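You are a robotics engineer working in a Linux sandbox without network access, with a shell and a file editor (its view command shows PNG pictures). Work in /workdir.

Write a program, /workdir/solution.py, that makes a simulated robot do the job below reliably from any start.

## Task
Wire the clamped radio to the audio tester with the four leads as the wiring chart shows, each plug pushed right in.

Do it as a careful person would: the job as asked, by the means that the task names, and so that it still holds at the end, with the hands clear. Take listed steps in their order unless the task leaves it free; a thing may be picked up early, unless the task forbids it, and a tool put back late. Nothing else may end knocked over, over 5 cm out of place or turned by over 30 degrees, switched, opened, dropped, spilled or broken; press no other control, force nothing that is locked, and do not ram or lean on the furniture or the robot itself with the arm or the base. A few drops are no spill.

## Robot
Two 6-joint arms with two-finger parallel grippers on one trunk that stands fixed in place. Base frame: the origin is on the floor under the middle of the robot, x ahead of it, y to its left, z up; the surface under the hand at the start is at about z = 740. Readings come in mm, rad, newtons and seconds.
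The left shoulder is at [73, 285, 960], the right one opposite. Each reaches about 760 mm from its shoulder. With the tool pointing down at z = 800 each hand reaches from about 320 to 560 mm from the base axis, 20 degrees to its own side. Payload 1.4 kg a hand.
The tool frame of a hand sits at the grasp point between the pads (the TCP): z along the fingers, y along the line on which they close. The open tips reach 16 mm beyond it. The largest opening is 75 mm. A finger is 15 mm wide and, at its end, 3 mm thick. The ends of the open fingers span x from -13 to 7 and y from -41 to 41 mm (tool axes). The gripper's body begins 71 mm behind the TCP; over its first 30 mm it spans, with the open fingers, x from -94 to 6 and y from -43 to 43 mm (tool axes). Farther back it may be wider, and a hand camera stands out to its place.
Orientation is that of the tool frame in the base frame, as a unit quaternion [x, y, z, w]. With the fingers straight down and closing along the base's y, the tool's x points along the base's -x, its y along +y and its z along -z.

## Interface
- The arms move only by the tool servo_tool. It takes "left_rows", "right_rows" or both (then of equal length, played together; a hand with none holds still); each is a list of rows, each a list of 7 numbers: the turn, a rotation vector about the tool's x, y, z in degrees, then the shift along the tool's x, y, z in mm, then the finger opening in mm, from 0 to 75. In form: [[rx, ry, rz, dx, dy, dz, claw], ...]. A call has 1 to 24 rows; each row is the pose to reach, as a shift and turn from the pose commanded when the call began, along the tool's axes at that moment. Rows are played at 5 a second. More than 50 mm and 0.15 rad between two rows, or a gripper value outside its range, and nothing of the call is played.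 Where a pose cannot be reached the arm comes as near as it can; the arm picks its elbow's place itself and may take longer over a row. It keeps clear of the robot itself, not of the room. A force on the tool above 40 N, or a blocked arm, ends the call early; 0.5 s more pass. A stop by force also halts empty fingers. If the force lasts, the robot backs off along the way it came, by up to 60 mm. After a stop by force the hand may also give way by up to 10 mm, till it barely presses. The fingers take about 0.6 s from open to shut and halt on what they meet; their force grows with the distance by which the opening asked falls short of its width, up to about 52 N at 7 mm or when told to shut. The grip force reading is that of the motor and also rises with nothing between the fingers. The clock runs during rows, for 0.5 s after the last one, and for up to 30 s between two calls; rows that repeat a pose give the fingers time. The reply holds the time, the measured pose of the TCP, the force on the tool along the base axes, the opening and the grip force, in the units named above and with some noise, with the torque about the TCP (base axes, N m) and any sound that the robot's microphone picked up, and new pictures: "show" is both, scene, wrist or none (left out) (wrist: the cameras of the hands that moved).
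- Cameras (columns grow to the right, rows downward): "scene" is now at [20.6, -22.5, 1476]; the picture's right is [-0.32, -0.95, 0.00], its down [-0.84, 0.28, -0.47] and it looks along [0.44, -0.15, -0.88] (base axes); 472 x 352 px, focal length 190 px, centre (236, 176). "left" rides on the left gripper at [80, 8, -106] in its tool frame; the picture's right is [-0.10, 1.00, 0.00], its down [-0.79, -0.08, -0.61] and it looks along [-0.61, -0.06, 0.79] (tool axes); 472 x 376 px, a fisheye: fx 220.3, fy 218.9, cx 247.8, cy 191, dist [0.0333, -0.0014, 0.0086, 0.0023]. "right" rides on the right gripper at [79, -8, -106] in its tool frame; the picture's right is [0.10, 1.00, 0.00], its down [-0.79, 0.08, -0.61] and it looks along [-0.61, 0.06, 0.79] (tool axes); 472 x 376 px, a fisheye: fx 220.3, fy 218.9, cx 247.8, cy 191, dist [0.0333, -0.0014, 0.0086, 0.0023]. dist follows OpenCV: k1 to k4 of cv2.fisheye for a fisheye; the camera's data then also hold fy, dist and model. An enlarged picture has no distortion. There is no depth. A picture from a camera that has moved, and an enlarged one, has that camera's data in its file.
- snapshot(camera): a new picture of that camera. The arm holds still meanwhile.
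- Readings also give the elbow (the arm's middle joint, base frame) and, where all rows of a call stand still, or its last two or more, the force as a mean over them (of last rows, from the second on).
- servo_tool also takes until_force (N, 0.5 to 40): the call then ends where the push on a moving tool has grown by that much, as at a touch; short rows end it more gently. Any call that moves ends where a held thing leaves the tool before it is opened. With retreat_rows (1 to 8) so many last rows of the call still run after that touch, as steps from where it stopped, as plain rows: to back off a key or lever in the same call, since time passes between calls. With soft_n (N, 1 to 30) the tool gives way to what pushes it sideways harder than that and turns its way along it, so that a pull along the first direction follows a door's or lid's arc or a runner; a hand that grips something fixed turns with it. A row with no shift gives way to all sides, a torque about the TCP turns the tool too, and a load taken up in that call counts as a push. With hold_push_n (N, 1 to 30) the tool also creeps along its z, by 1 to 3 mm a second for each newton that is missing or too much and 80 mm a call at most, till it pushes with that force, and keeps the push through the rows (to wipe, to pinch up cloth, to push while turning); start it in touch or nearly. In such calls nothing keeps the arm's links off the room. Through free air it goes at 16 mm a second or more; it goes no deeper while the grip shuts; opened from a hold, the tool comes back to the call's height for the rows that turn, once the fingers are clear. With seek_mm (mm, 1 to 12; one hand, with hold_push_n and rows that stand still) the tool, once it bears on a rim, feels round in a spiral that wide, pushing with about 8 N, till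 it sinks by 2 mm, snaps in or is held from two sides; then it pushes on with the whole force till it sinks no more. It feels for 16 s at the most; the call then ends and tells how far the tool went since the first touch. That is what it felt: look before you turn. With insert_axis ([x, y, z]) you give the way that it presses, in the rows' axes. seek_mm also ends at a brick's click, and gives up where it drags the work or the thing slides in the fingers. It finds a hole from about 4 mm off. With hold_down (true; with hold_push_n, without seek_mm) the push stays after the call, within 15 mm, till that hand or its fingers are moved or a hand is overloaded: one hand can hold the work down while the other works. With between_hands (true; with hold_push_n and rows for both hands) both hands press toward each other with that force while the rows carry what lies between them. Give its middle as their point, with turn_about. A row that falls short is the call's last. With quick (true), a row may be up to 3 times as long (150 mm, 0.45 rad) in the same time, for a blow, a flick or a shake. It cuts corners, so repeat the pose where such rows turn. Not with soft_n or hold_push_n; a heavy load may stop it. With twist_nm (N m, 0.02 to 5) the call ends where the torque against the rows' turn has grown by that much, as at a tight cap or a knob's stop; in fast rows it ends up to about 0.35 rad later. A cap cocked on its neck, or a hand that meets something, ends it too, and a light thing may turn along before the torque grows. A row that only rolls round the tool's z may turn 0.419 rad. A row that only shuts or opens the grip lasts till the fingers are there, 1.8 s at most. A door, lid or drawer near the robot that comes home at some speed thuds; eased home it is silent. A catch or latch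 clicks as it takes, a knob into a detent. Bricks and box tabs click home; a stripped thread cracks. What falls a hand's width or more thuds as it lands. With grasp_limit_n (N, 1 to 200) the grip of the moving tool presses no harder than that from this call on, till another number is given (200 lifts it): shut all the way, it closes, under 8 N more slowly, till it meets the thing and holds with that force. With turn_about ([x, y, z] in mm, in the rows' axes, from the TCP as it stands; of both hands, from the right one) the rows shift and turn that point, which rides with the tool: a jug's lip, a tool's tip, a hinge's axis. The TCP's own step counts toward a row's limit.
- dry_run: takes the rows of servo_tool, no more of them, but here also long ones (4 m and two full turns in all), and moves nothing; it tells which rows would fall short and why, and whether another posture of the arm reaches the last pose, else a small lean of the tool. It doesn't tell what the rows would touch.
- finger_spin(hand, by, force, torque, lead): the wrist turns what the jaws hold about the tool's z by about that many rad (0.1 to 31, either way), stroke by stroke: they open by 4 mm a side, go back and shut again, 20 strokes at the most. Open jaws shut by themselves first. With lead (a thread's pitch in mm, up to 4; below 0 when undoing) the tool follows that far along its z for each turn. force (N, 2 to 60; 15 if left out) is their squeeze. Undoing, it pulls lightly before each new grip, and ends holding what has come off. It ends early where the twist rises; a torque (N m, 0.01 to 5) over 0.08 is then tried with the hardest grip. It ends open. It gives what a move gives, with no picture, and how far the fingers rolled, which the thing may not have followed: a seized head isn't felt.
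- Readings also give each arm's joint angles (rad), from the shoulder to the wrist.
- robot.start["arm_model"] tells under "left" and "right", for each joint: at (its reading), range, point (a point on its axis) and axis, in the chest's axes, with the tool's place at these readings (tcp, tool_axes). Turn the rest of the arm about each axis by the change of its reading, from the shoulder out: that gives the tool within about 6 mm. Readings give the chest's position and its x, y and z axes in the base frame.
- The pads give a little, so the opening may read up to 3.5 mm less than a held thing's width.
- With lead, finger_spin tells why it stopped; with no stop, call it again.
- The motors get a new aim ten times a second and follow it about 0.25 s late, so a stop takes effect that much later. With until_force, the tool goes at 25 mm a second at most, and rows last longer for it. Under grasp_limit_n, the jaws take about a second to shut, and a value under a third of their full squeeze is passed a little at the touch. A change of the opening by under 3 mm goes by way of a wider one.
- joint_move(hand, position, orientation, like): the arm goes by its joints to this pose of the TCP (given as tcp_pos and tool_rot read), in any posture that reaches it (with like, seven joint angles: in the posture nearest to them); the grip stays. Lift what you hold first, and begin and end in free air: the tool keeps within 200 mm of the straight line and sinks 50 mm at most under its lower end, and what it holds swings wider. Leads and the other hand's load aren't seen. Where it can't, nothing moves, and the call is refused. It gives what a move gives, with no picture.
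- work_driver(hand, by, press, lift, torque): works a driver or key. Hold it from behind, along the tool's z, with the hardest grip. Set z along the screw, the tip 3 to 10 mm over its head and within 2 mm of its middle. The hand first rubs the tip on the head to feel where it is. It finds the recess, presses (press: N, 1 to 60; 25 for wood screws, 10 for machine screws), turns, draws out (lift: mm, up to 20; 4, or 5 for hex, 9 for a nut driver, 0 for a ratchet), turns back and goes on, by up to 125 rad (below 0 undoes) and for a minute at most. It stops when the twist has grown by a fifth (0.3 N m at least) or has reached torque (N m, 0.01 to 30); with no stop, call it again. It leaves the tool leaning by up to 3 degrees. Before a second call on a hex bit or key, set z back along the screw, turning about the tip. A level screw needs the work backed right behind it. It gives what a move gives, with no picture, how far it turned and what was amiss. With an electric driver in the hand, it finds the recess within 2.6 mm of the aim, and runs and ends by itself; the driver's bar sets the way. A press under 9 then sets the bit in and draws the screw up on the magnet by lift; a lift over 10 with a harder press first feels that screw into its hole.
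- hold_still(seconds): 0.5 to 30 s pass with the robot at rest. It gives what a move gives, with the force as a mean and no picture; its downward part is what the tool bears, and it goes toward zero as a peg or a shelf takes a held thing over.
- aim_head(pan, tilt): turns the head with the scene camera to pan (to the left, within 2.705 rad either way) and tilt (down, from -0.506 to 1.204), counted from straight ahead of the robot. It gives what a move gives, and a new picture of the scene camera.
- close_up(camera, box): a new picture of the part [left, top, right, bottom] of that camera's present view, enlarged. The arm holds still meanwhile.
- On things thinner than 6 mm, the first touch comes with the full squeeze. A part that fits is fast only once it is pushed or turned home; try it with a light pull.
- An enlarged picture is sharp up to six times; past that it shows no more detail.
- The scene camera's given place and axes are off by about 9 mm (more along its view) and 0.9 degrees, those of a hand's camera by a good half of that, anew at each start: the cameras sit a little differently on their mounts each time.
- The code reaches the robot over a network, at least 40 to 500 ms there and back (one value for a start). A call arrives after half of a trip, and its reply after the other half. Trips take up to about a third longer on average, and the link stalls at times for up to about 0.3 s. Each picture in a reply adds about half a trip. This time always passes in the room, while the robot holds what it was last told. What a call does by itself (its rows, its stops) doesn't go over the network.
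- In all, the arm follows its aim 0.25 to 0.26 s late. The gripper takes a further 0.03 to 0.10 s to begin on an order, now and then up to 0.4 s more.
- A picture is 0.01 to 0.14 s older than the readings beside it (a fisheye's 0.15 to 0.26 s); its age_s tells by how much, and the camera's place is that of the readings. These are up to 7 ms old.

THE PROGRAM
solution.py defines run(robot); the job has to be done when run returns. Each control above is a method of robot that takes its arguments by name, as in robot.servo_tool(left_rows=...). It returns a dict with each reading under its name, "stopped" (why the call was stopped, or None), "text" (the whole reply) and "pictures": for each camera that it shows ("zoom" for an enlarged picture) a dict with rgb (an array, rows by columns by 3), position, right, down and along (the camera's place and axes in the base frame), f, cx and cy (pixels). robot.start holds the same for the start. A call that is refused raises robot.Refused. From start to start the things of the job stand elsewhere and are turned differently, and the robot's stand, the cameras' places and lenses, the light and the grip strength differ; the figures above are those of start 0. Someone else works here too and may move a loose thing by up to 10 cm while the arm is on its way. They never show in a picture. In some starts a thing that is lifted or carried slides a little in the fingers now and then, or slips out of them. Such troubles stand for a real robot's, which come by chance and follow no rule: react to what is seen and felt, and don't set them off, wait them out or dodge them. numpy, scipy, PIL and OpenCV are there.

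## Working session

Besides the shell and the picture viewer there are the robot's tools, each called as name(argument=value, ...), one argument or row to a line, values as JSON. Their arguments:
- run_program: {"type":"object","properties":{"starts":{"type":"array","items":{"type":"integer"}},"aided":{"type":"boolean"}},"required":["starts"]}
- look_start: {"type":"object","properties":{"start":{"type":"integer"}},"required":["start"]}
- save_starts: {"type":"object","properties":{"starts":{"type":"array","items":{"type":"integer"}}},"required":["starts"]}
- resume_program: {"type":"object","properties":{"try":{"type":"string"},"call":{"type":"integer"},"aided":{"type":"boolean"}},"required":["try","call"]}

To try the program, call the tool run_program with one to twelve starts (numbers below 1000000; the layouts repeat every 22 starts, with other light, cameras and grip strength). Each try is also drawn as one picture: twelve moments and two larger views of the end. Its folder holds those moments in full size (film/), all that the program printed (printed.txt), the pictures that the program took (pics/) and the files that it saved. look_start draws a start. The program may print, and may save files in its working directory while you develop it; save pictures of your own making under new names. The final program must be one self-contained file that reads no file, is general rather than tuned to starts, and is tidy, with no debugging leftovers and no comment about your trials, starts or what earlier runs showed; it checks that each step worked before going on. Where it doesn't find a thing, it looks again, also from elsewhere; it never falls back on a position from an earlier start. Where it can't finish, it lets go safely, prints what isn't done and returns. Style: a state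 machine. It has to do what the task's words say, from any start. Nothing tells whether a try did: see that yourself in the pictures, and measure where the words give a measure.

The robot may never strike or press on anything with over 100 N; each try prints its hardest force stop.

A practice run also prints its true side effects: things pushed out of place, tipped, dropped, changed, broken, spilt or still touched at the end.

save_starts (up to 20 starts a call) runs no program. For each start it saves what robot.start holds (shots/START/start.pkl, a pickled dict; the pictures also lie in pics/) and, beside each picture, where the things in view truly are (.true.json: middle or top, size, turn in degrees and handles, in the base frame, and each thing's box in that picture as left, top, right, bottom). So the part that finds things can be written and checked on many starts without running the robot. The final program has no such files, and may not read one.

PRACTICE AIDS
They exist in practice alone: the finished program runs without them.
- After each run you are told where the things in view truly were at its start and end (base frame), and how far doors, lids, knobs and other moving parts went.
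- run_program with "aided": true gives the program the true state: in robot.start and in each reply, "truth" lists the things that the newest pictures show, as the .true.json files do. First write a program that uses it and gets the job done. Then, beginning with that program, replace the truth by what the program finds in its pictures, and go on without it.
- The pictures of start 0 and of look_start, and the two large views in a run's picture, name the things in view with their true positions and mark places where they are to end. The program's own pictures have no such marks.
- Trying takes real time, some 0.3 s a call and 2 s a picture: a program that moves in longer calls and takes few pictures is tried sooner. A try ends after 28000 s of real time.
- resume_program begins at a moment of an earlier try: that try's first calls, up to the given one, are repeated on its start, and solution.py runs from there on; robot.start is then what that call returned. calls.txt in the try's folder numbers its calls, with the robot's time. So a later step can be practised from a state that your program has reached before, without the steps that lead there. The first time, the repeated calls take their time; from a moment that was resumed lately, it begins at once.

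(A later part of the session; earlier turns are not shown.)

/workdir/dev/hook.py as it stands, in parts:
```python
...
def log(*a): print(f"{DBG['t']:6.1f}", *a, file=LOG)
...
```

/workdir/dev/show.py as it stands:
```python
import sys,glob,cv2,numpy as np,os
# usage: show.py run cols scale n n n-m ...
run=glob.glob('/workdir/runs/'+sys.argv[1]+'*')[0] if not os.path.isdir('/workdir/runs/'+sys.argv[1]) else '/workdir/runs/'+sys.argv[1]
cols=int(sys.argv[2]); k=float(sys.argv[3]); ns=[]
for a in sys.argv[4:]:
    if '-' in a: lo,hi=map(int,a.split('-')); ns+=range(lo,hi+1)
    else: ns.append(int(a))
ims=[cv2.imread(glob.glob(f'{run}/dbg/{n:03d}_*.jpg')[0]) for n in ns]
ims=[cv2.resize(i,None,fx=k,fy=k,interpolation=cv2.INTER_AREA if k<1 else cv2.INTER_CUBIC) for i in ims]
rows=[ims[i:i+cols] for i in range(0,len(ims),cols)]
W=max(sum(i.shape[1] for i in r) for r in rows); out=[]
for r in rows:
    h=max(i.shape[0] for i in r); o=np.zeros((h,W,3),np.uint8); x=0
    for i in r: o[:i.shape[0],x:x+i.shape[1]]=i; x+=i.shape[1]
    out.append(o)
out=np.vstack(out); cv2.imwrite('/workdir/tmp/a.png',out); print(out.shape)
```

View /workdir/tmp/b.png

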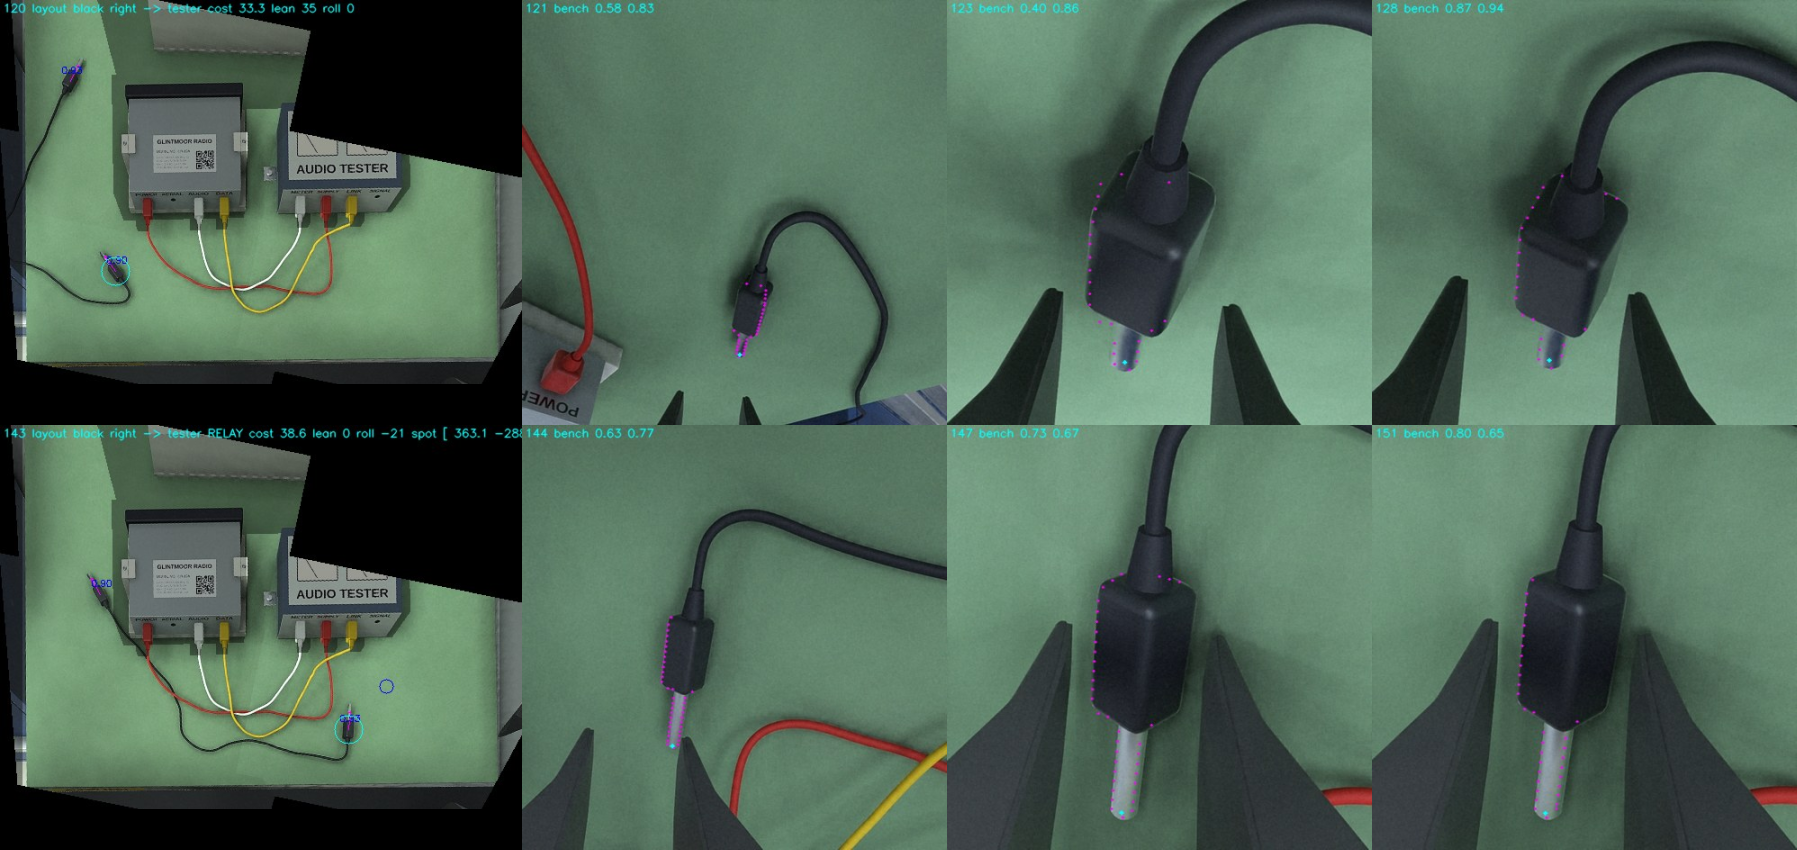

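View /workdir/tmp/a.png

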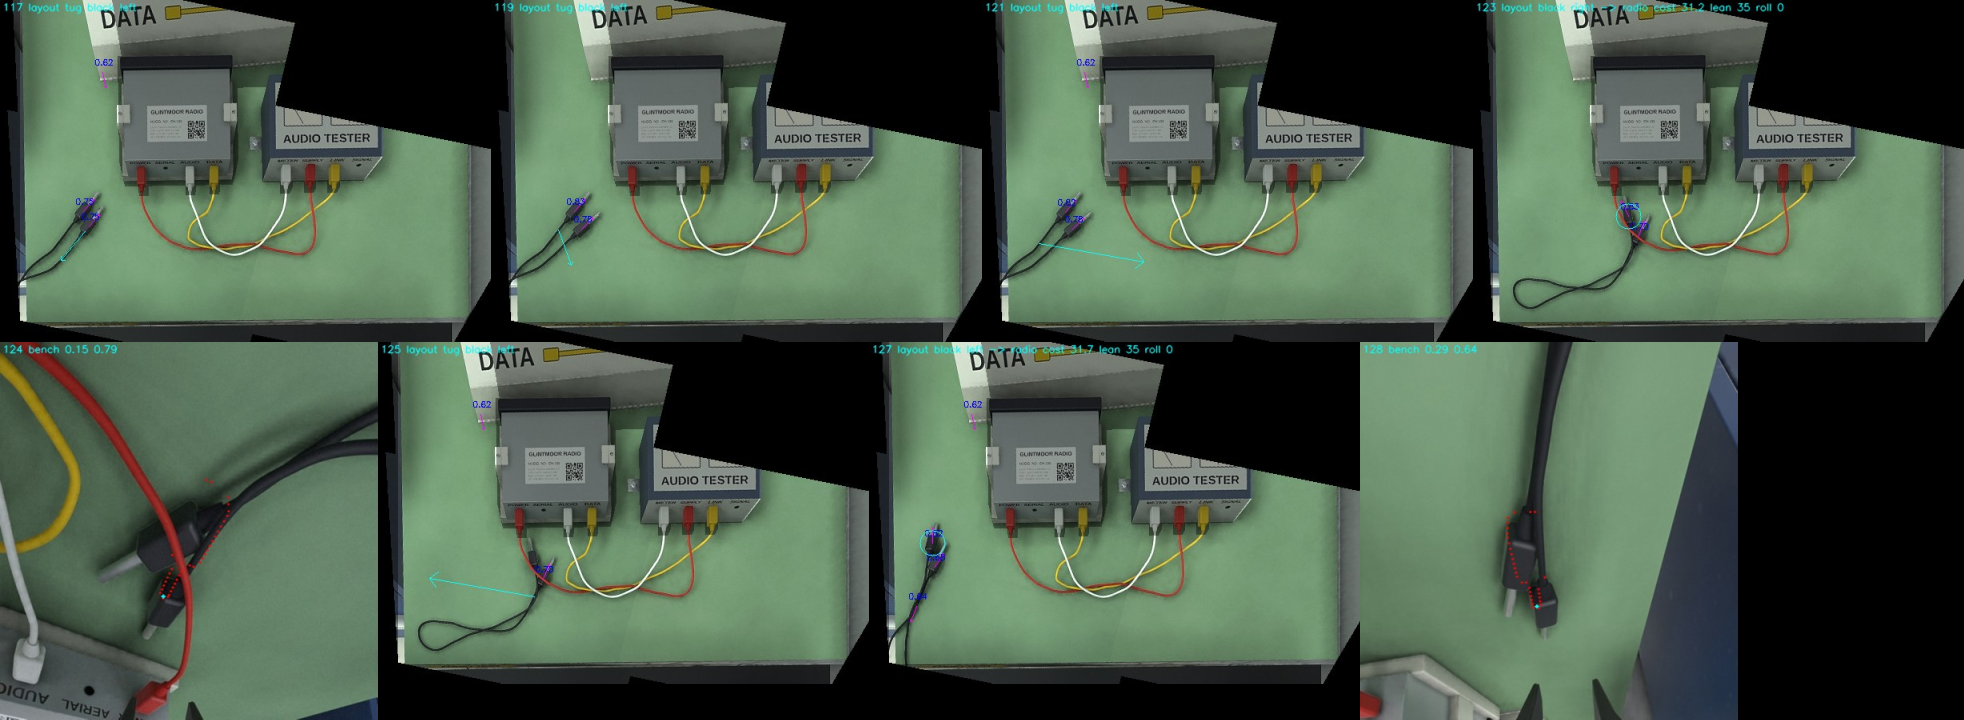

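```bash
cd /workdir && bash dev/brief.sh 023 | grep -E "^==|black|None|END" | sed 's/!!grasp the fingers do not get down to the plug/NODOWN/; s/!!tug no cable is between the fingers/NOCABLE/; s/~\+/~/g' | cut -c1-170
```

```text
== 023_start101
383.3 [81] tug black left [510.4 309.7] by [-187.9  -68.4] | shut 3.2 5.3
410.9 [83] black left -> radio lean 35 roll 0 at [437.4 241.3] -18 |bbb h....E.P~.*. OK
461.4 [95] black left -> tester RELAY lean 25 roll -21 spot [ 344.4 -211.2] -34 at [593.4 224.8] 0 |bB~bbbbbb NODOWN
492.0 [104] black left -> tester RELAY lean 35 roll -21 spot [ 366.4 -186.2] 0 at [593.4 224.8] 0 |bbb~bbbbb NODOWN
522.8 [113] tug black left [385.8 189.4] by [-35.  -60.6] | shut 3.2 10.3
548.5 [115] tug black left [343.3 170.3] by [  26.  -147.7] |~ shut 1.7 50.9
577.1 [117] None |
577.1 END seated 7 rounds 16 calls 388 pics 161 real 1269 cpu 120
== 023_start103
293.3 [66] tug black left [496.5 288.9] by [-187.9  -68.4] | shut 3.4 2.8
324.2 [69] black left -> radio lean 20 roll 21 at [620.4 296.9] -24 |~bb~bbb shut 16.8 8.4 h...E.P*. OK
372.1 [81] black right -> tester lean 35 roll 14 at [422.4 226.4] 30 |bbbbb h~...E.P*. OK r1.0 b1.0 w1.0 r1.0 y1.0 y1.0 b1.0 w1.0
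420.6 END seated 8 rounds 10 calls 320 pics 136 real 1022 cpu 85
== 023_start104
320.0 [66] tug black left [558.1 172.9] by [-187.9  -68.4] | shut 3.2 3.1
354.7 [69] tug black right [339.4 -13. ] by [-53.6 -45. ] | shut 3.5 2.8
389.5 [71] black right -> radio lean 35 roll 0 at [461.5 127.8] 30 |bbbb h...E.P*. OK
436.3 [82] black left -> tester RELAY lean 20 roll -21 spot [410.5  71.3] 34 at [592.   75.3] 18 |bbbbbbb shut 17.7 10.3 laid
476.4 [90] black right -> tester lean 35 roll 0 at [406.   72.3] 24 |bbbb h.~..E.P*. OK r1.0 w1.0 b1.0 r1.0 y1.0 b1.0 w0.99 y1.0
525.7 END seated 8 rounds 12 calls 354 pics 145 real 1150 cpu 98
== 023_start105
559.8 [95] tug black left [552.3 246.3] by [-187.9  -68.4] | shut 3.4 3.5
590.1 [97] tug black left [494.5 206.2] by [-200.    0.] | shut 3.1 3.5
619.8 [99] black left -> radio lean 35 roll 0 at [379.1 174.7] -42 |bbbbbbbb NODOWN
649.4 [108] black left -> radio lean 25 roll 0 at [385.1 173.2] -42 |bbbbbbbb NODOWN
679.9 [117] tug black left [349.7 169.7] by [-53.6  45. ] | NOCABLE
706.2 [119] tug black left [352.8 203.1] by [-65.8 -23.9] |~ shut 3.6 0.9 NOCABLE
733.6 [121] tug black left [327.9 221.8] by [ -34.7 -197. ] | shut 3.4 2.0
763.4 [123] black right -> radio lean 35 roll 0 at [379.1  38.2] 24 |B
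782.5 [125] tug black left [306.1  36.1] by [ 34.7 197. ] | shut 3.4 3.9
814.1 [127] black left -> radio lean 35 roll 0 at [407.6 210.7] 0 |B
830.5 [129] black right -> radio lean 20 roll -21 at [289.1 240.7] 162 |~B
867.4 [131] tug black left [334.2 224.1] by [ -34.7 -197. ] | shut 3.4 3.8
899.2 END seated 6 rounds 31 calls 506 pics 201 real 1765 cpu 176
== 023_start106
309.4 [68] black right -> radio lean 35 roll 0 at [471.3  67.9] 12 |bb~b h...E.P*. OK
356.7 [78] black right -> tester lean 35 roll -14 at [481.8   9.4] 12 |bb~bbb shut 16.3 6.5 h...E.P*. OK y1.0 y1.0 r1.0 r1.0 w1.0 w1.0 b1.0 b1.0
406.5 END seated 8 rounds 9 calls 287 pics 123 real 949 cpu 75
== 023_start109
324.7 [84] tug black left [545.3 184. ] by [-187.9  -68.4] |~ shut 3.2 3.9
358.2 [87] black right -> radio lean 35 roll 0 at [457.1 143.1] 30 |b replanned (array([35., 21.]), False) bbbbbbb NODOWN
389.7 [96] black right -> radio lean 35 roll 0 at [452.6 146.1] 36 |b replanned (array([35., 21.]), False) ~bbBb~b [stop] [note] !!grasp stopped in row 2 (right hand): th
427.4 [103] tug black left [382.9 105.7] by [-53.6  45. ] | shut 3.2 4.5
453.5 [105] black right -> radio lean 35 roll 0 at [415.1 159.6] 24 |b replanned (array([35., 14.]), False) bbbbbbb NODOWN
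484.6 [114] black right -> radio lean 35 roll 0 at [413.6 158.1] 24 |b replanned (array([30., 21.]), False) bbbbb h.....E.P*. OK
534.8 [129] black right -> tester lean 35 roll 7 at [475.1 117.6] -6 |b~bb~bb h...~..E.P. [stop]. [stop].< h....E.P.* [stop].. OK w1.0 r1.0 b1.0 y1.0 w1.0 r1.0 b1.0 y1.0
622.1 END seated 8 rounds 17 calls 473 pics 205 real 1394 cpu 119
== 023_start113
458.3 [105] tug black left [544.2 235. ] by [-200.    0.] | shut 3.3 4.1
491.2 [108] black left -> radio lean 35 roll 14 at [664.6 238.1] -30 |b replanned None 
509.8 [110] black left -> radio lean 35 roll 14 at [664.6 238.1] -30 |b replanned None 
529.0 [112] black left -> tester RELAY lean 35 roll 0 spot [297.1 236.1] 74 at [459.1 212.6] -6 |bbb laid
565.9 [116] black left -> tester RELAY lean 0 roll 0 spot [341.1 161.1] 34 at [316.6 226.1] 6 |bbb laid
599.9 [120] black right -> tester lean 35 roll 0 at [346.6 163.1] 36 |b replanned (array([35.,  0.]), False) bbbbbb~b NODOWN
635.2 [129] black right -> tester lean 35 roll 0 at [345.1 163.1] 36 |bbbbbb H !!carry the plug is not seen in the fingers
678.3 [137] tug black left [531.4 197.8] by [-200.    0.] |~ shut 2.0 0.1 NOCABLE
710.1 [139] tug black left [531.4 197.8] by [-200.    0.] |~ shut 2.0 0.0 NOCABLE
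740.9 [141] tug black right [ 288.8 -219. ] by [-53.6  45. ] |~ shut 3.3 2.7
773.2 [143] black right -> tester RELAY lean 0 roll -21 spot [ 363.1 -288.9] 0 at [ 291.1 -225.4] -6 |bbbbbbbb NODOWN
801.5 [152] black right -> tester RELAY lean 0 roll -21 spot [ 363.1 -288.9] 0 at [ 286.6 -231.4] -6 |bbbbbbbb NODOWN
829.3 [161] tug black right [ 242.  -186.4] by [12.2 68.9] | shut 3.3 3.8
858.8 [163] tug black left [327.8  95.4] by [-12.2 -68.9] | shut 3.5 1.5
888.4 [165] tug black left [312.4  55.3] by [ 34.7 197. ] | shut 3.3 3.2
917.9 [167] black left -> radio lean 35 roll -7 at [541.6 202.1] -6 |~bBb~b~bb h...E.P*. OK
981.7 END seated 7 rounds 31 calls 630 pics 253 real 2213 cpu 191
== 023_start90
697.1 [140] black left -> radio lean 20 roll 21 at [530.5 229.3] -24 |bbb~bb shut 17.7 11.4~ h....E.P*. OK
753.6 [154] black left -> tester RELAY lean 35 roll 0 spot [381.5 126.3] 34 at [505.  173.8] -24 |bbb laid
788.0 [158] black right -> tester lean 35 roll 0 at [388.  137.8] 36 |bb~b h...E.P*. OK y1.0 r1.0 b1.0 r1.0 w0.97 y1.0 b1.0 w1.0
836.1 END seated 8 rounds 28 calls 577 pics 231 real 1996 cpu 174
== 023_start92
373.5 [68] tug black left [535.7 121.1] by [-200.    0.] | shut 3.2 0.0 NOCABLE
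404.6 [71] tug black left [396.7 105.2] by [-141.    51.3] |~ shut 3.2 6.4
444.9 [73] black left -> radio lean 35 roll 0 at [559.8 138.5] 18 |~bb~bb h~..~..E.< h..~..E.P*. OK
529.6 [91] black left -> tester RELAY lean 10 roll -21 spot [342.8  21.5] 34 at [540.3  72.5] 12 |bbbbb shut 17.8 13.1 laid
567.1 [97] black right -> tester lean 35 roll 0 at [339.3   3.5] 54 |b~bb H !!carry the plug is not seen in the fingers
606.9 [102] black right -> tester lean 20 roll 0 at [ 345.3 -367. ] 0 |bbb h~...E.P*. OK y1.0 w1.0 y1.0 b1.0 w1.0 r0.94 b1.0 r1.0
648.0 END seated 8 rounds 15 calls 448 pics 189 real 1340 cpu 105
== 023_start96
359.3 [76] black right -> radio lean 35 roll 0 at [433.7 163.5] 24 |b replanned (array([35., 21.]), False) bbbbbbb NODOWN
395.4 [85] black right -> radio lean 35 roll 0 at [427.7 162. ] 30 |b replanned (array([35.,  7.]), False) bbb~bb h....E.P.*. OK
458.6 [100] black right -> tester lean 35 roll -14 at [459.2 109.5] 24 |b replanned (array([35.,  0.]), False) bbbb h....E.P. [stop]. [stop].< h....E.P.* [stop].. OK r1.0
547.9 END seated 8 rounds 11 calls 386 pics 171 real 1204 cpu 89
== 023_start98
357.4 [69] tug black left [542.5 119.8] by [-187.9  -68.4] | shut 3.0 5.9
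396.5 [73] tug black left [409.1 -46.9] by [-100.   173.2] | shut 3.3 5.2(heard pop) r1.0 r0.0 y1.0 w1.0 y1.0 w1.0
486.0 [86] tug black right [336.3 -37.7] by [-65.8  23.9] | shut 3.3 6.1
522.5 [88] tug black right [389.6 -19.1] by [-75.  129.9] | shut 3.3 4.9
553.8 [90] black left -> radio lean 35 roll 0 at [476.9  88.8] -30 |bbb~ h...E.P.*. OK
608.9 [101] black right -> tester lean 35 roll 7 at [539.9  49.8] -6 |bbbb h...E.P.* [stop]~.. OK r1.0 b1.0 r1.0 y1.0 b1.0 w1.0 y1.0 w1.0
670.9 END seated 8 rounds 17 calls 408 pics 166 real 1368 cpu 119
== 023_start99
396.9 [84] tug black left [531.9  97.2] by [-200.    0.] | shut 3.2 4.8
430.0 [87] tug black left [435.3  31.9] by [-114.9   96.4] | shut 3.2 3.7
457.2 [89] black right -> radio lean 35 roll 7 at [525.6  73.1] -6 |bbbbb h~.~......E.P*. OK
514.4 [105] black right -> tester lean 35 roll 0 at [480.6  52.1] 0 |bbbbb h....E.P. [stop].* [stop].. OK b1.0 w0.88 y1.0 b1.0 r1.0 y1.0 r1.0 w0.91
570.6 END seated 8 rounds 11 calls 439 pics 192 real 1281 cpu 95
```

```bash
cd /workdir && python3 dev/show.py 023_start101 4 0.8 95 113 115 117; cp tmp/a.png tmp/b1.png; python3 dev/show.py 023_start113 4 0.8 130 133 135 136; cp tmp/a.png tmp/b2.png; python3 dev/show.py 023_start92 4 0.8 98 99 100 101; cp tmp/a.png tmp/b3.png; python3 - <<'E'
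import cv2,numpy as np
ims=[cv2.imread(f'/workdir/tmp/b{i}.png') for i in (1,2,3)]
W=max(i.shape[1] for i in ims)
cv2.imwrite('/workdir/tmp/a.png',np.vstack([np.pad(i,((0,0),(0,W-i.shape[1]),(0,0))) for i in ims]))
E
awk '$1>=635 && $1<=675' runs/023_start113/log.txt | cut -c1-190 | grep -v sway; awk '$1>=567 && $1<=606' runs/023_start92/log.txt | cut -c1-190| grep -v sway
```

```text
(342, 1864, 3)
(378, 1512, 3)
(378, 1512, 3)
 635.2 [129] JOB black right -> tester cost 34.1 lean 35 roll 0 at [345.1 163.1] 36 true 358 171 750 yaw 36 tilt 90
 648.0   [130] bench  q 0.61 0.80 at [355.  187.  749.5] 36 rel [ 18.9  12.1 -65.4   2.3  -1.    0.2]  true 358 171 750 yaw 36 tilt 90
 650.3   [131] bench  q 0.61 0.92 at [351.1 183.5 753.3] 37 rel [ -4.9   1.3 -12.9   2.9  -1.5   0.7]  true 358 171 750 yaw 36 tilt 90
 652.0   [132] bench  q 0.60 0.86 at [348.5 180.9 755.5] 37 rel [-4.5 -1.8 -1.   3.  -0.6 -0.1]  true 358 171 750 yaw 36 tilt 90
 653.4   [133] bench  q 0.65 0.81 at [339.1 172.8 760.5] 36 rel [-15.1  -0.1   6.7   4.8  -0.9  -0.9]  true 358 171 750 yaw 36 tilt 90
 655.2   [134] bench  q 0.54 0.84 at [341.2 177.2 759.9] 36 rel [  5.    4.7 -16.8   7.1  -1.2  -0.6]  true 358 171 750 yaw 36 tilt 90
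 657.1   [135] bench  q 0.63 0.90 at [342.1 177.3 758.3] 36 rel [ 1.8  0.6 -3.1  8.9 -1.5 -0.3]  true 358 171 750 yaw 36 tilt 90
 659.5   shut 14.3 12.6
 662.8   gap 13.9
 666.5   [136] hand NONE q 0.21 0.62 at [ 325.2 -270.1  815.2] -0 rel [ -3.4  -0.2 -11.1   0.   -1.5  -0.1] [-5.4 -7.8] true 340 -272 816 yaw 0 tilt 54
 666.5 !! carry Interrupted the plug is not seen in the fingers
 666.5 RECOVER
 671.7   stopped in row 6 (right hand): the force on the tool changed by as much as 
 567.1 [97] JOB black right -> tester cost 33.0 lean 35 roll 0 at [339.3   3.5] 54 true 346 16 748 yaw 54 tilt 90
 578.3   [98] bench  q 0.70 0.83 at [340.2   9.3 742.5] 54 rel [  0.4   5.  -71.2  -0.1   2.4  -0.1]  true 346 16 748 yaw 54 tilt 90
 585.0   [99] bench  q 0.80 0.84 at [340.2   8.7 743.8] 53 rel [ -0.2  -0.1 -16.4   0.1   1.   -0.2]  true 346 16 748 yaw 54 tilt 90
 586.4   [100] bench  q 0.82 0.82 at [340.8   8.8 743.6] 54 rel [-1.4 -0.4 -1.6  0.5  1.1  0.8]  true 346 16 747 yaw 54 tilt 90
 588.5   shut 14.4 8.9
 591.6   gap 13.8
 594.6   [101] hand NONE q 0.17 0.59 at [ 334.3 -372.1  812.8] 1 rel [-4.  -0.1 -8.4  0.   1.1  0. ] [-2.6 -6.8] true 349 -371 816 yaw 1 tilt 64
 594.6 !! carry Interrupted the plug is not seen in the fingers
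 594.6 RECOVER
 599.8   stopped in row 9 (right hand): the force on the tool changed by as much as 
```

View /workdir/tmp/a.png

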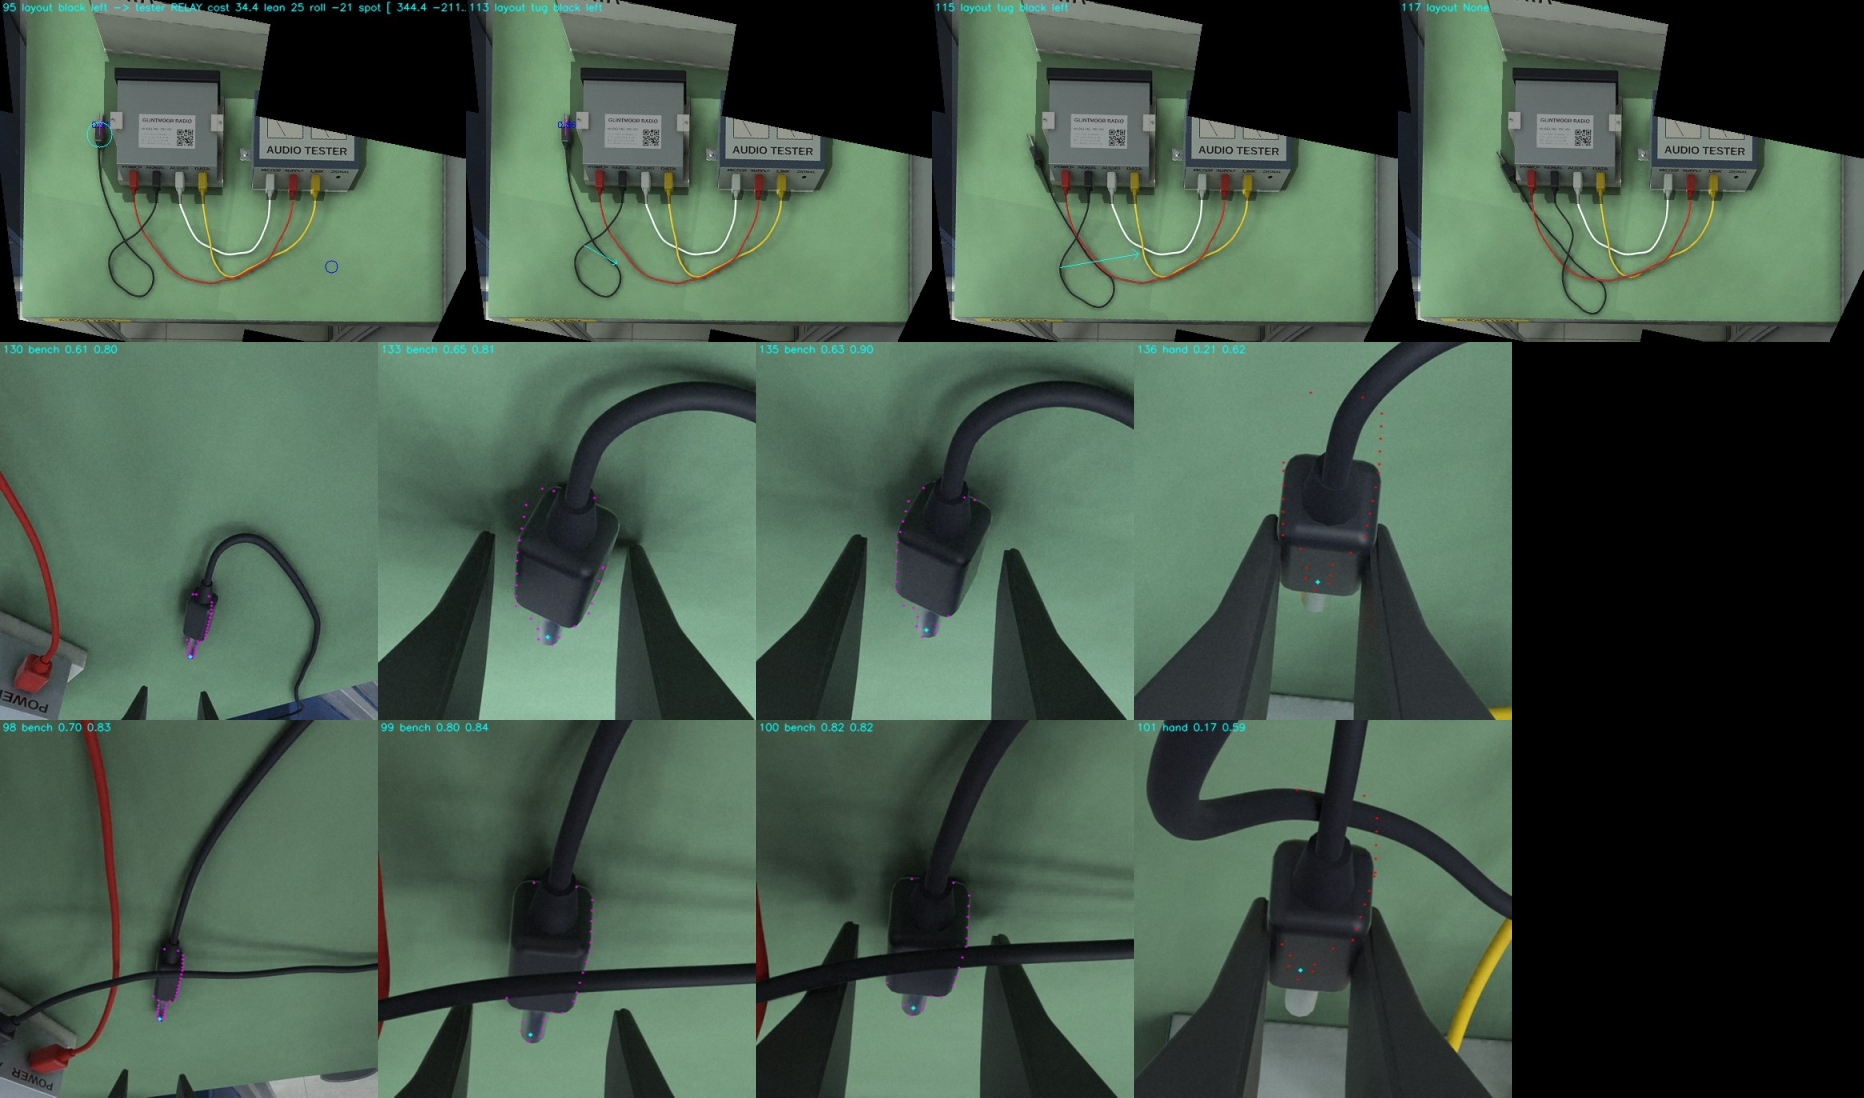

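```bash
cd /workdir && bash dev/brief.sh 023_start90 | sed 's/~\+/~/g' | cut -c1-200 | head -24; python3 dev/show.py 023_start90 5 0.72 38 43 44 45 55 62 63 64 66 86
```

```text
== 023_start90
19.8 [4] white right -> radio lean 30 roll -21 at [410.5 -34.7] 90 |bbbb shut 17.1 9.2 h...E.P*. OK
68.2 [15] white right -> tester lean 25 roll 0 at [ 319.  -280.7] -72 |bb~bbb h....E.P*. OK
115.9 [28] yellow right -> tester lean 25 roll 0 at [ 410.5 -436.7] -84 |bbb h...E.P*. OK
159.5 [38] yellow right -> radio RELAY lean 0 roll 0 spot [ 359.5 -348.7] 0 at [338.5   4.3] 144 |~b~bbb laid
210.1 [43] yellow right -> radio lean 25 roll 0 at [ 362.5 -349.7] 6 |B
227.3 [45] yellow right -> radio lean 30 roll 0 at [ 349.  -274.7] -42 |B
243.4 [47] tug yellow right [ 326.7 -331.1] by [-19.1 108.3] | shut 3.4 1.1 !!tug no cable is between the fingers
268.1 [49] yellow right -> radio RELAY lean 10 roll 0 spot [ 381.5 -398.7] 0 at [ 319.  -234.2] 126 |B
293.0 [51] yellow right -> radio lean 25 roll 0 at [ 337.  -259.7] -60 |B
306.9 [53] tug yellow right [ 325.6 -323.6] by [ 19.1 108.3] | shut 3.2 4.4
333.5 [55] yellow right -> radio lean 35 roll 0 at [ 367.  -261.2] -30 |bbb h. [stop] !!line_up stopped in row 11 (right hand): the arm was blo
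371.0 [61] yellow right -> radio lean 30 roll 0 at [ 365.5 -136.7] -6 |bbb h.... [stop] !!line_up stopped in row 1 (right hand): the arm was bloc
413.1 [70] yellow right -> radio lean 35 roll 7 at [ 370.  -129.2] 0 |bbb h. [stop] !!line_up stopped in row 9 (right hand): the arm was bloc
449.4 [76] yellow right -> radio lean 30 roll -7 at [ 370.  -127.7] 0 |bbbb h.... [stop] !!line_up stopped in row 1 (right hand): the arm was bloc
491.7 [86] yellow right -> radio lean 35 roll 0 at [ 370.  -117.2] 12 |bbb shut 16.3 6.7 h.......E.< h.......E [stop] !!enter stopped in row 7 (right hand): the arm was blocke
560.8 [107] yellow right -> radio lean 35 roll 0 at [ 373.  -165.2] 48 |bbb h...E.P.*. OK
607.6 [118] red right -> tester lean 25 roll 0 at [ 299.5 -433.7] -84 |bbb h...E.P*. OK
649.3 [128] red right -> radio lean 35 roll 7 at [260.5  74.8] 72 |bbbb h....E.P*. OK
697.1 [140] black left -> radio lean 20 roll 21 at [530.5 229.3] -24 |bbb~bb shut 17.7 11.4~ h....E.P*. OK
753.6 [154] black left -> tester RELAY lean 35 roll 0 spot [381.5 126.3] 34 at [505.  173.8] -24 |bbb laid
788.0 [158] black right -> tester lean 35 roll 0 at [388.  137.8] 36 |bb~b h...E.P*. OK y1.0 r1.0 b1.0 r1.0 w0.97 y1.0 b1.0 w1.0
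836.1 END seated 8 rounds 28 calls 577 pics 231 real 1996 cpu 174
(680, 2044, 3)
```

View /workdir/tmp/a.png

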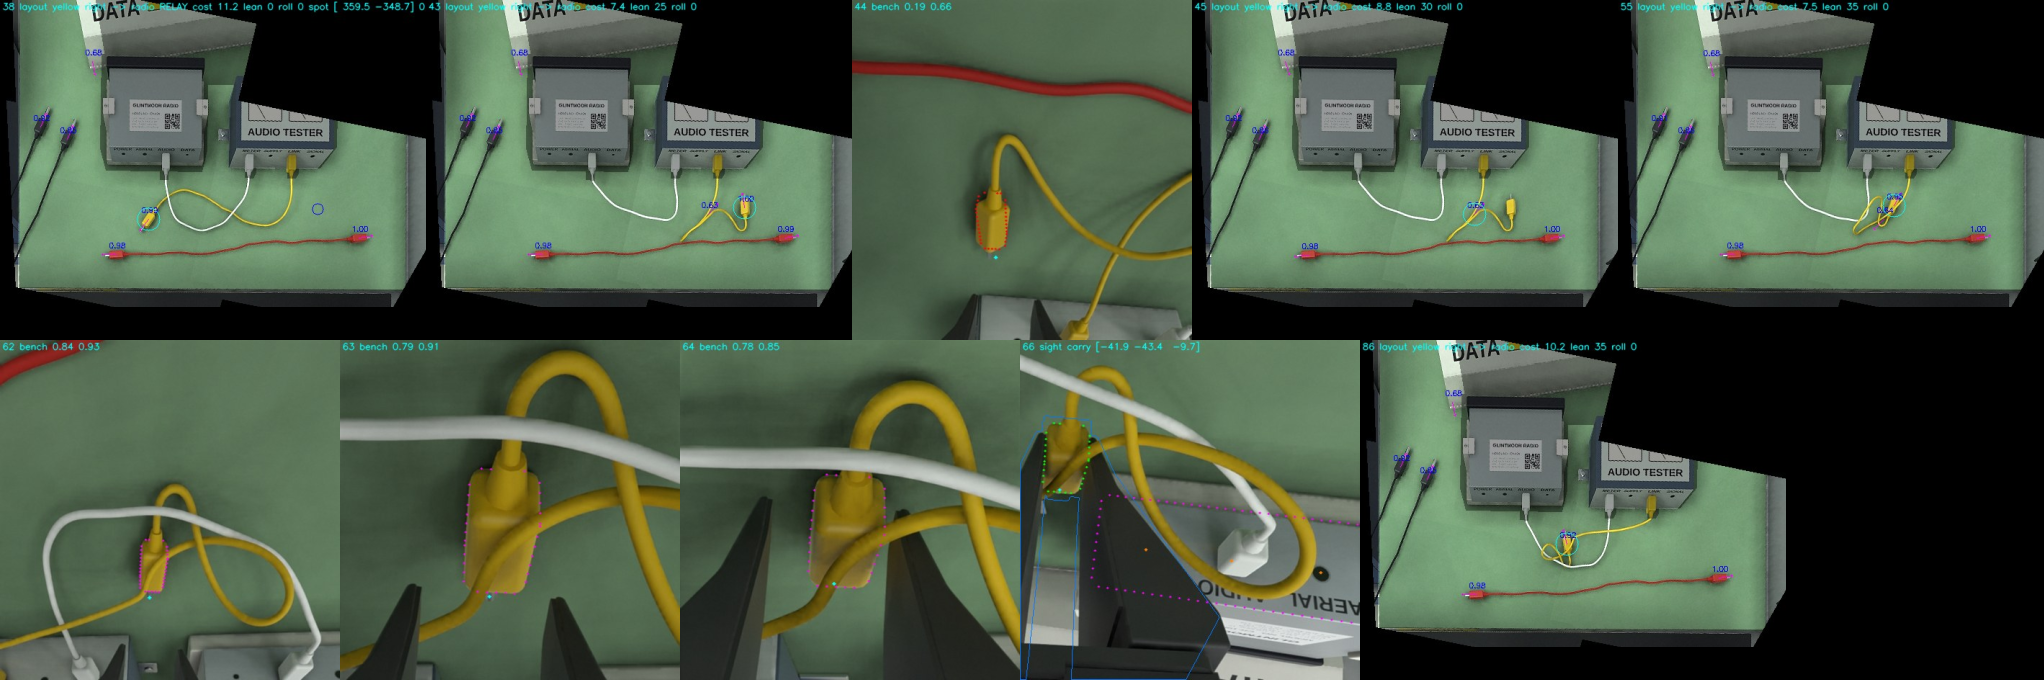

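```bash
cd /workdir && bash dev/brief.sh 023_start113 | sed 's/~\+/~/g' | cut -c1-200 | head -9; python3 - <<'E'
import re
L=open('/workdir/runs/023_start113/log.txt').read().split('\n')
a=[i for i,l in enumerate(L) if '[64] JOB' in l][0]
for l in L[a:a+52]: print(re.sub(r' q \d+ .*true',' true',l)[:150])
E
```

```text
== 023_start113
~
22.9 [5] red right -> tester lean 30 roll 21 at [ 418.6 -321.4] -90 |bb~b h....E.P*. OK
77.5 [16] red right -> radio lean 30 roll -7 at [388.6 169.1] 90 |b~bbbb h......E.P*. OK
139.0 [31] yellow right -> radio lean 35 roll -21 at [414.1  16.1] 60 |bb~b shut 16.5 8.0 h....E.P.*. OK
196.7 [43] yellow right -> tester lean 25 roll 0 at [ 399.1 -348.4] -78 |~b~b~b h...E.P*. OK
260.2 [53] white right -> radio lean 30 roll 0 at [373.6  56.6] 90 |bbb~b h...E.P*. OK
313.1 [64] white right -> tester lean 25 roll 0 at [ 355.6 -216.4] -60 |~b~b~b h.......E.< h~.......E.< h.......E.< !!back_off the plug does not go in
415.4 [95] white right -> tester lean 20 roll 0 at [ 349.6 -115.9] 0 |bbb h...E.P*. OK
 313.1 [64] JOB white right -> tester cost 8.6 lean 25 roll 0 at [ 355.6 -216.4] -60 true 356 -229 747 yaw -62 tilt 90
 325.8   sway
 325.8   [65] bench  q 0.62 0.82 at [ 354.6 -217.7  747.6] -64 rel [ -0.5  -5.8 -62.7  -0.4   2.9  -3.8]  true 356 -229 747 yaw -62 tilt 90
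 330.0   sway
 330.0   [66] bench  q 0.80 0.87 at [ 352.9 -218.5  747.4] -64 rel [  0.1  -1.2 -19.8   1.7   3.3   0. ]  true 356 -229 747 yaw -62 tilt 90
 333.9   sway
 333.9   [67] bench  q 0.72 0.79 at [ 352.3 -219.4  747.2] -63 rel [ 0.8 -0.8 -0.6  2.4  3.3  0.3]  true 356 -229 747 yaw -62 tilt 90
 336.4   shut 14.7 11.0
 339.7   gap 14.1
 342.3   [68] hand  q 0.57 0.70 at [ 360.4 -186.9  813.8] -6 rel [ 2.4 -0.  -0.1  0.   3.3 -0. ] [1.5 0.6] true 368 -198 813 yaw -4 tilt 74
 344.1   [69] miss [-45.  -21.1  -3.1] tilt [-6.4  4.5 -0.6] true 379 -168 783 yaw -2 tilt 87
 346.6   [70] miss [-33.8 -16.1  -2.2] tilt [-3.7  3.2 -1.2] true 391 -162 784 yaw -2 tilt 88
 348.3   [71] miss [-32.8 -15.6  -4.7] tilt [-3.1  3.5 -1.2] true 392 -162 781 yaw -2 tilt 88
 350.0   [72] miss [-31.6 -14.9  -4.6] tilt [-3.2  3.5 -0.8] true 393 -161 782 yaw -2 tilt 88
 351.6   [73] miss [-31.1 -13.8  -4.9] tilt [-3.   3.4 -0.7] true 393 -160 781 yaw -2 tilt 88
 353.3   [74] miss [-29.1 -12.8  -5.4] tilt [-2.8  3.3 -0.7] true 395 -159 781 yaw -2 tilt 88
 355.0   [75] miss [-28.6 -12.3  -5.1] tilt [-2.8  3.2 -0.3] true 395 -159 781 yaw -1 tilt 88
 355.0 ENTER
 358.5   [76] miss [ -3.9 -13.7  -4.1] tilt [-2.2  2.  -1.9] true 421 -160 782 yaw -3 tilt 89
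 358.5 BACK_OFF
 362.5   [77] hand  q 0.60 0.74 at [ 367.4 -164.4  814.4] -2 rel [ 2.7 -0.1 -0.4  0.   3.3 -0.1] [ 0.3 -0.3] true 374 -174 813 yaw -1 tilt 74
 366.5   sway
 366.5   [78] miss [-34.5 -14.   -3.5] tilt [-5.   2.5  0.2] true 389 -161 782 yaw 0 tilt 89
 369.0   [79] miss [-24.  -11.6  -1.1] tilt [-2.6  1.3 -0.3] true 400 -158 785 yaw 0 tilt 90
 370.6   [80] miss [-22.1 -10.9  -0.7] tilt [-2.4  1.2 -0.6] true 402 -157 785 yaw -1 tilt 90
 372.3   [81] miss [-22.6 -10.8  -0.7] tilt [-2.1  1.3 -0.9] true 402 -157 785 yaw -1 tilt 90
 374.0   [82] miss [-20.9  -9.9  -0.9] tilt [-2.   1.3 -1.2] true 403 -156 785 yaw -1 tilt 90
 376.1   [83] miss [-14.9  -9.7  -2.5] tilt [-1.8  1.7 -1.3] true 409 -156 783 yaw -1 tilt 90
 378.0   [84] miss [-14.4  -9.8  -1.8] tilt [-1.8  1.8 -0.8] true 410 -156 784 yaw -1 tilt 90
 378.0 ENTER
 380.9   [85] miss [ -0.7 -11.   -0.5] tilt [-1.7  1.2 -1.5] true 424 -157 786 yaw -2 tilt 90
 380.9 BACK_OFF
 384.9   [86] hand  q 0.65 0.76 at [ 372.1 -157.9  818.6] -0 rel [ 3.   0.1 -0.8  0.   3.3 -0.1] [ 0.4 -0.4] true 377 -169 817 yaw 1 tilt 75
 386.6   [87] miss [-40.5  -8.9   1.8] tilt [-4.   3.5 -1. ] true 383 -155 788 yaw -1 tilt 88
 388.9   [88] miss [-32.6  -5.7  -1.3] tilt [-1.9  2.6 -2.1] true 391 -151 785 yaw -2 tilt 89
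 390.6   [89] miss [-32.3  -5.5  -3.7] tilt [-1.4  2.8 -2.2] true 392 -151 783 yaw -2 tilt 88
 392.3   [90] miss [-29.8  -4.9  -4.3] tilt [-0.7  2.9 -2.4] true 394 -150 782 yaw -2 tilt 88
 394.0   [91] miss [-30.   -4.1  -6.7] tilt [-0.3  3.3 -1.9] true 394 -150 780 yaw -2 tilt 88
 395.6   [92] miss [-29.1  -4.   -6.3] tilt [-0.3  3.2 -1.8] true 395 -150 780 yaw -2 tilt 88
 397.3   [93] miss [-29.1  -4.   -6.5] tilt [-0.2  3.2 -1.8] true 395 -150 780 yaw -2 tilt 88
 397.3 ENTER
 401.0   [94] miss [-3.9 -1.4 -5.2] tilt [ 0.5  2.1 -1.8] true 420 -147 781 yaw -2 tilt 89
 401.0 BACK_OFF
 403.6 !! back_off Interrupted the plug does not go in
 403.6 RECOVER
 408.3   stopped in row 8 (right hand): the force on the tool changed by as much as 
 415.4 [95] JOB white right -> tester cost 9.1 lean 20 roll 0 at [ 349.6 -115.9] 0 true 352 -123 748 yaw 0 tilt 90
 425.9   [96] bench  q 0.87 0.96 at [ 346.2 -113.5  751.4] -1 rel [ -6.2  -1.  -62.4   1.8   4.2  -1.1]  true 352 -123 748 yaw 0 tilt 90
 428.0   [97] bench  q 0.98 0.95 at [ 344.4 -113.6  750.4] -1 rel [ -0.5   0.8 -17.8   2.8   2.2   0.2]  true 352 -123 748 yaw 0 tilt 90
 429.6   [98] bench  q 0.95 0.95 at [ 343.9 -114.3  750.4] -1 rel [-1.4 -1.1 -0.8  2.9  2.   0. ]  true 352 -123 748 yaw 0 tilt 90
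 432.0   shut 14.5 13.4
 435.2   gap 14.1
```

```bash
cd /workdir && python3 dev/show.py 023_start113 5 0.72 64 67 68 71 93
```

```text
(340, 1778, 3)
```

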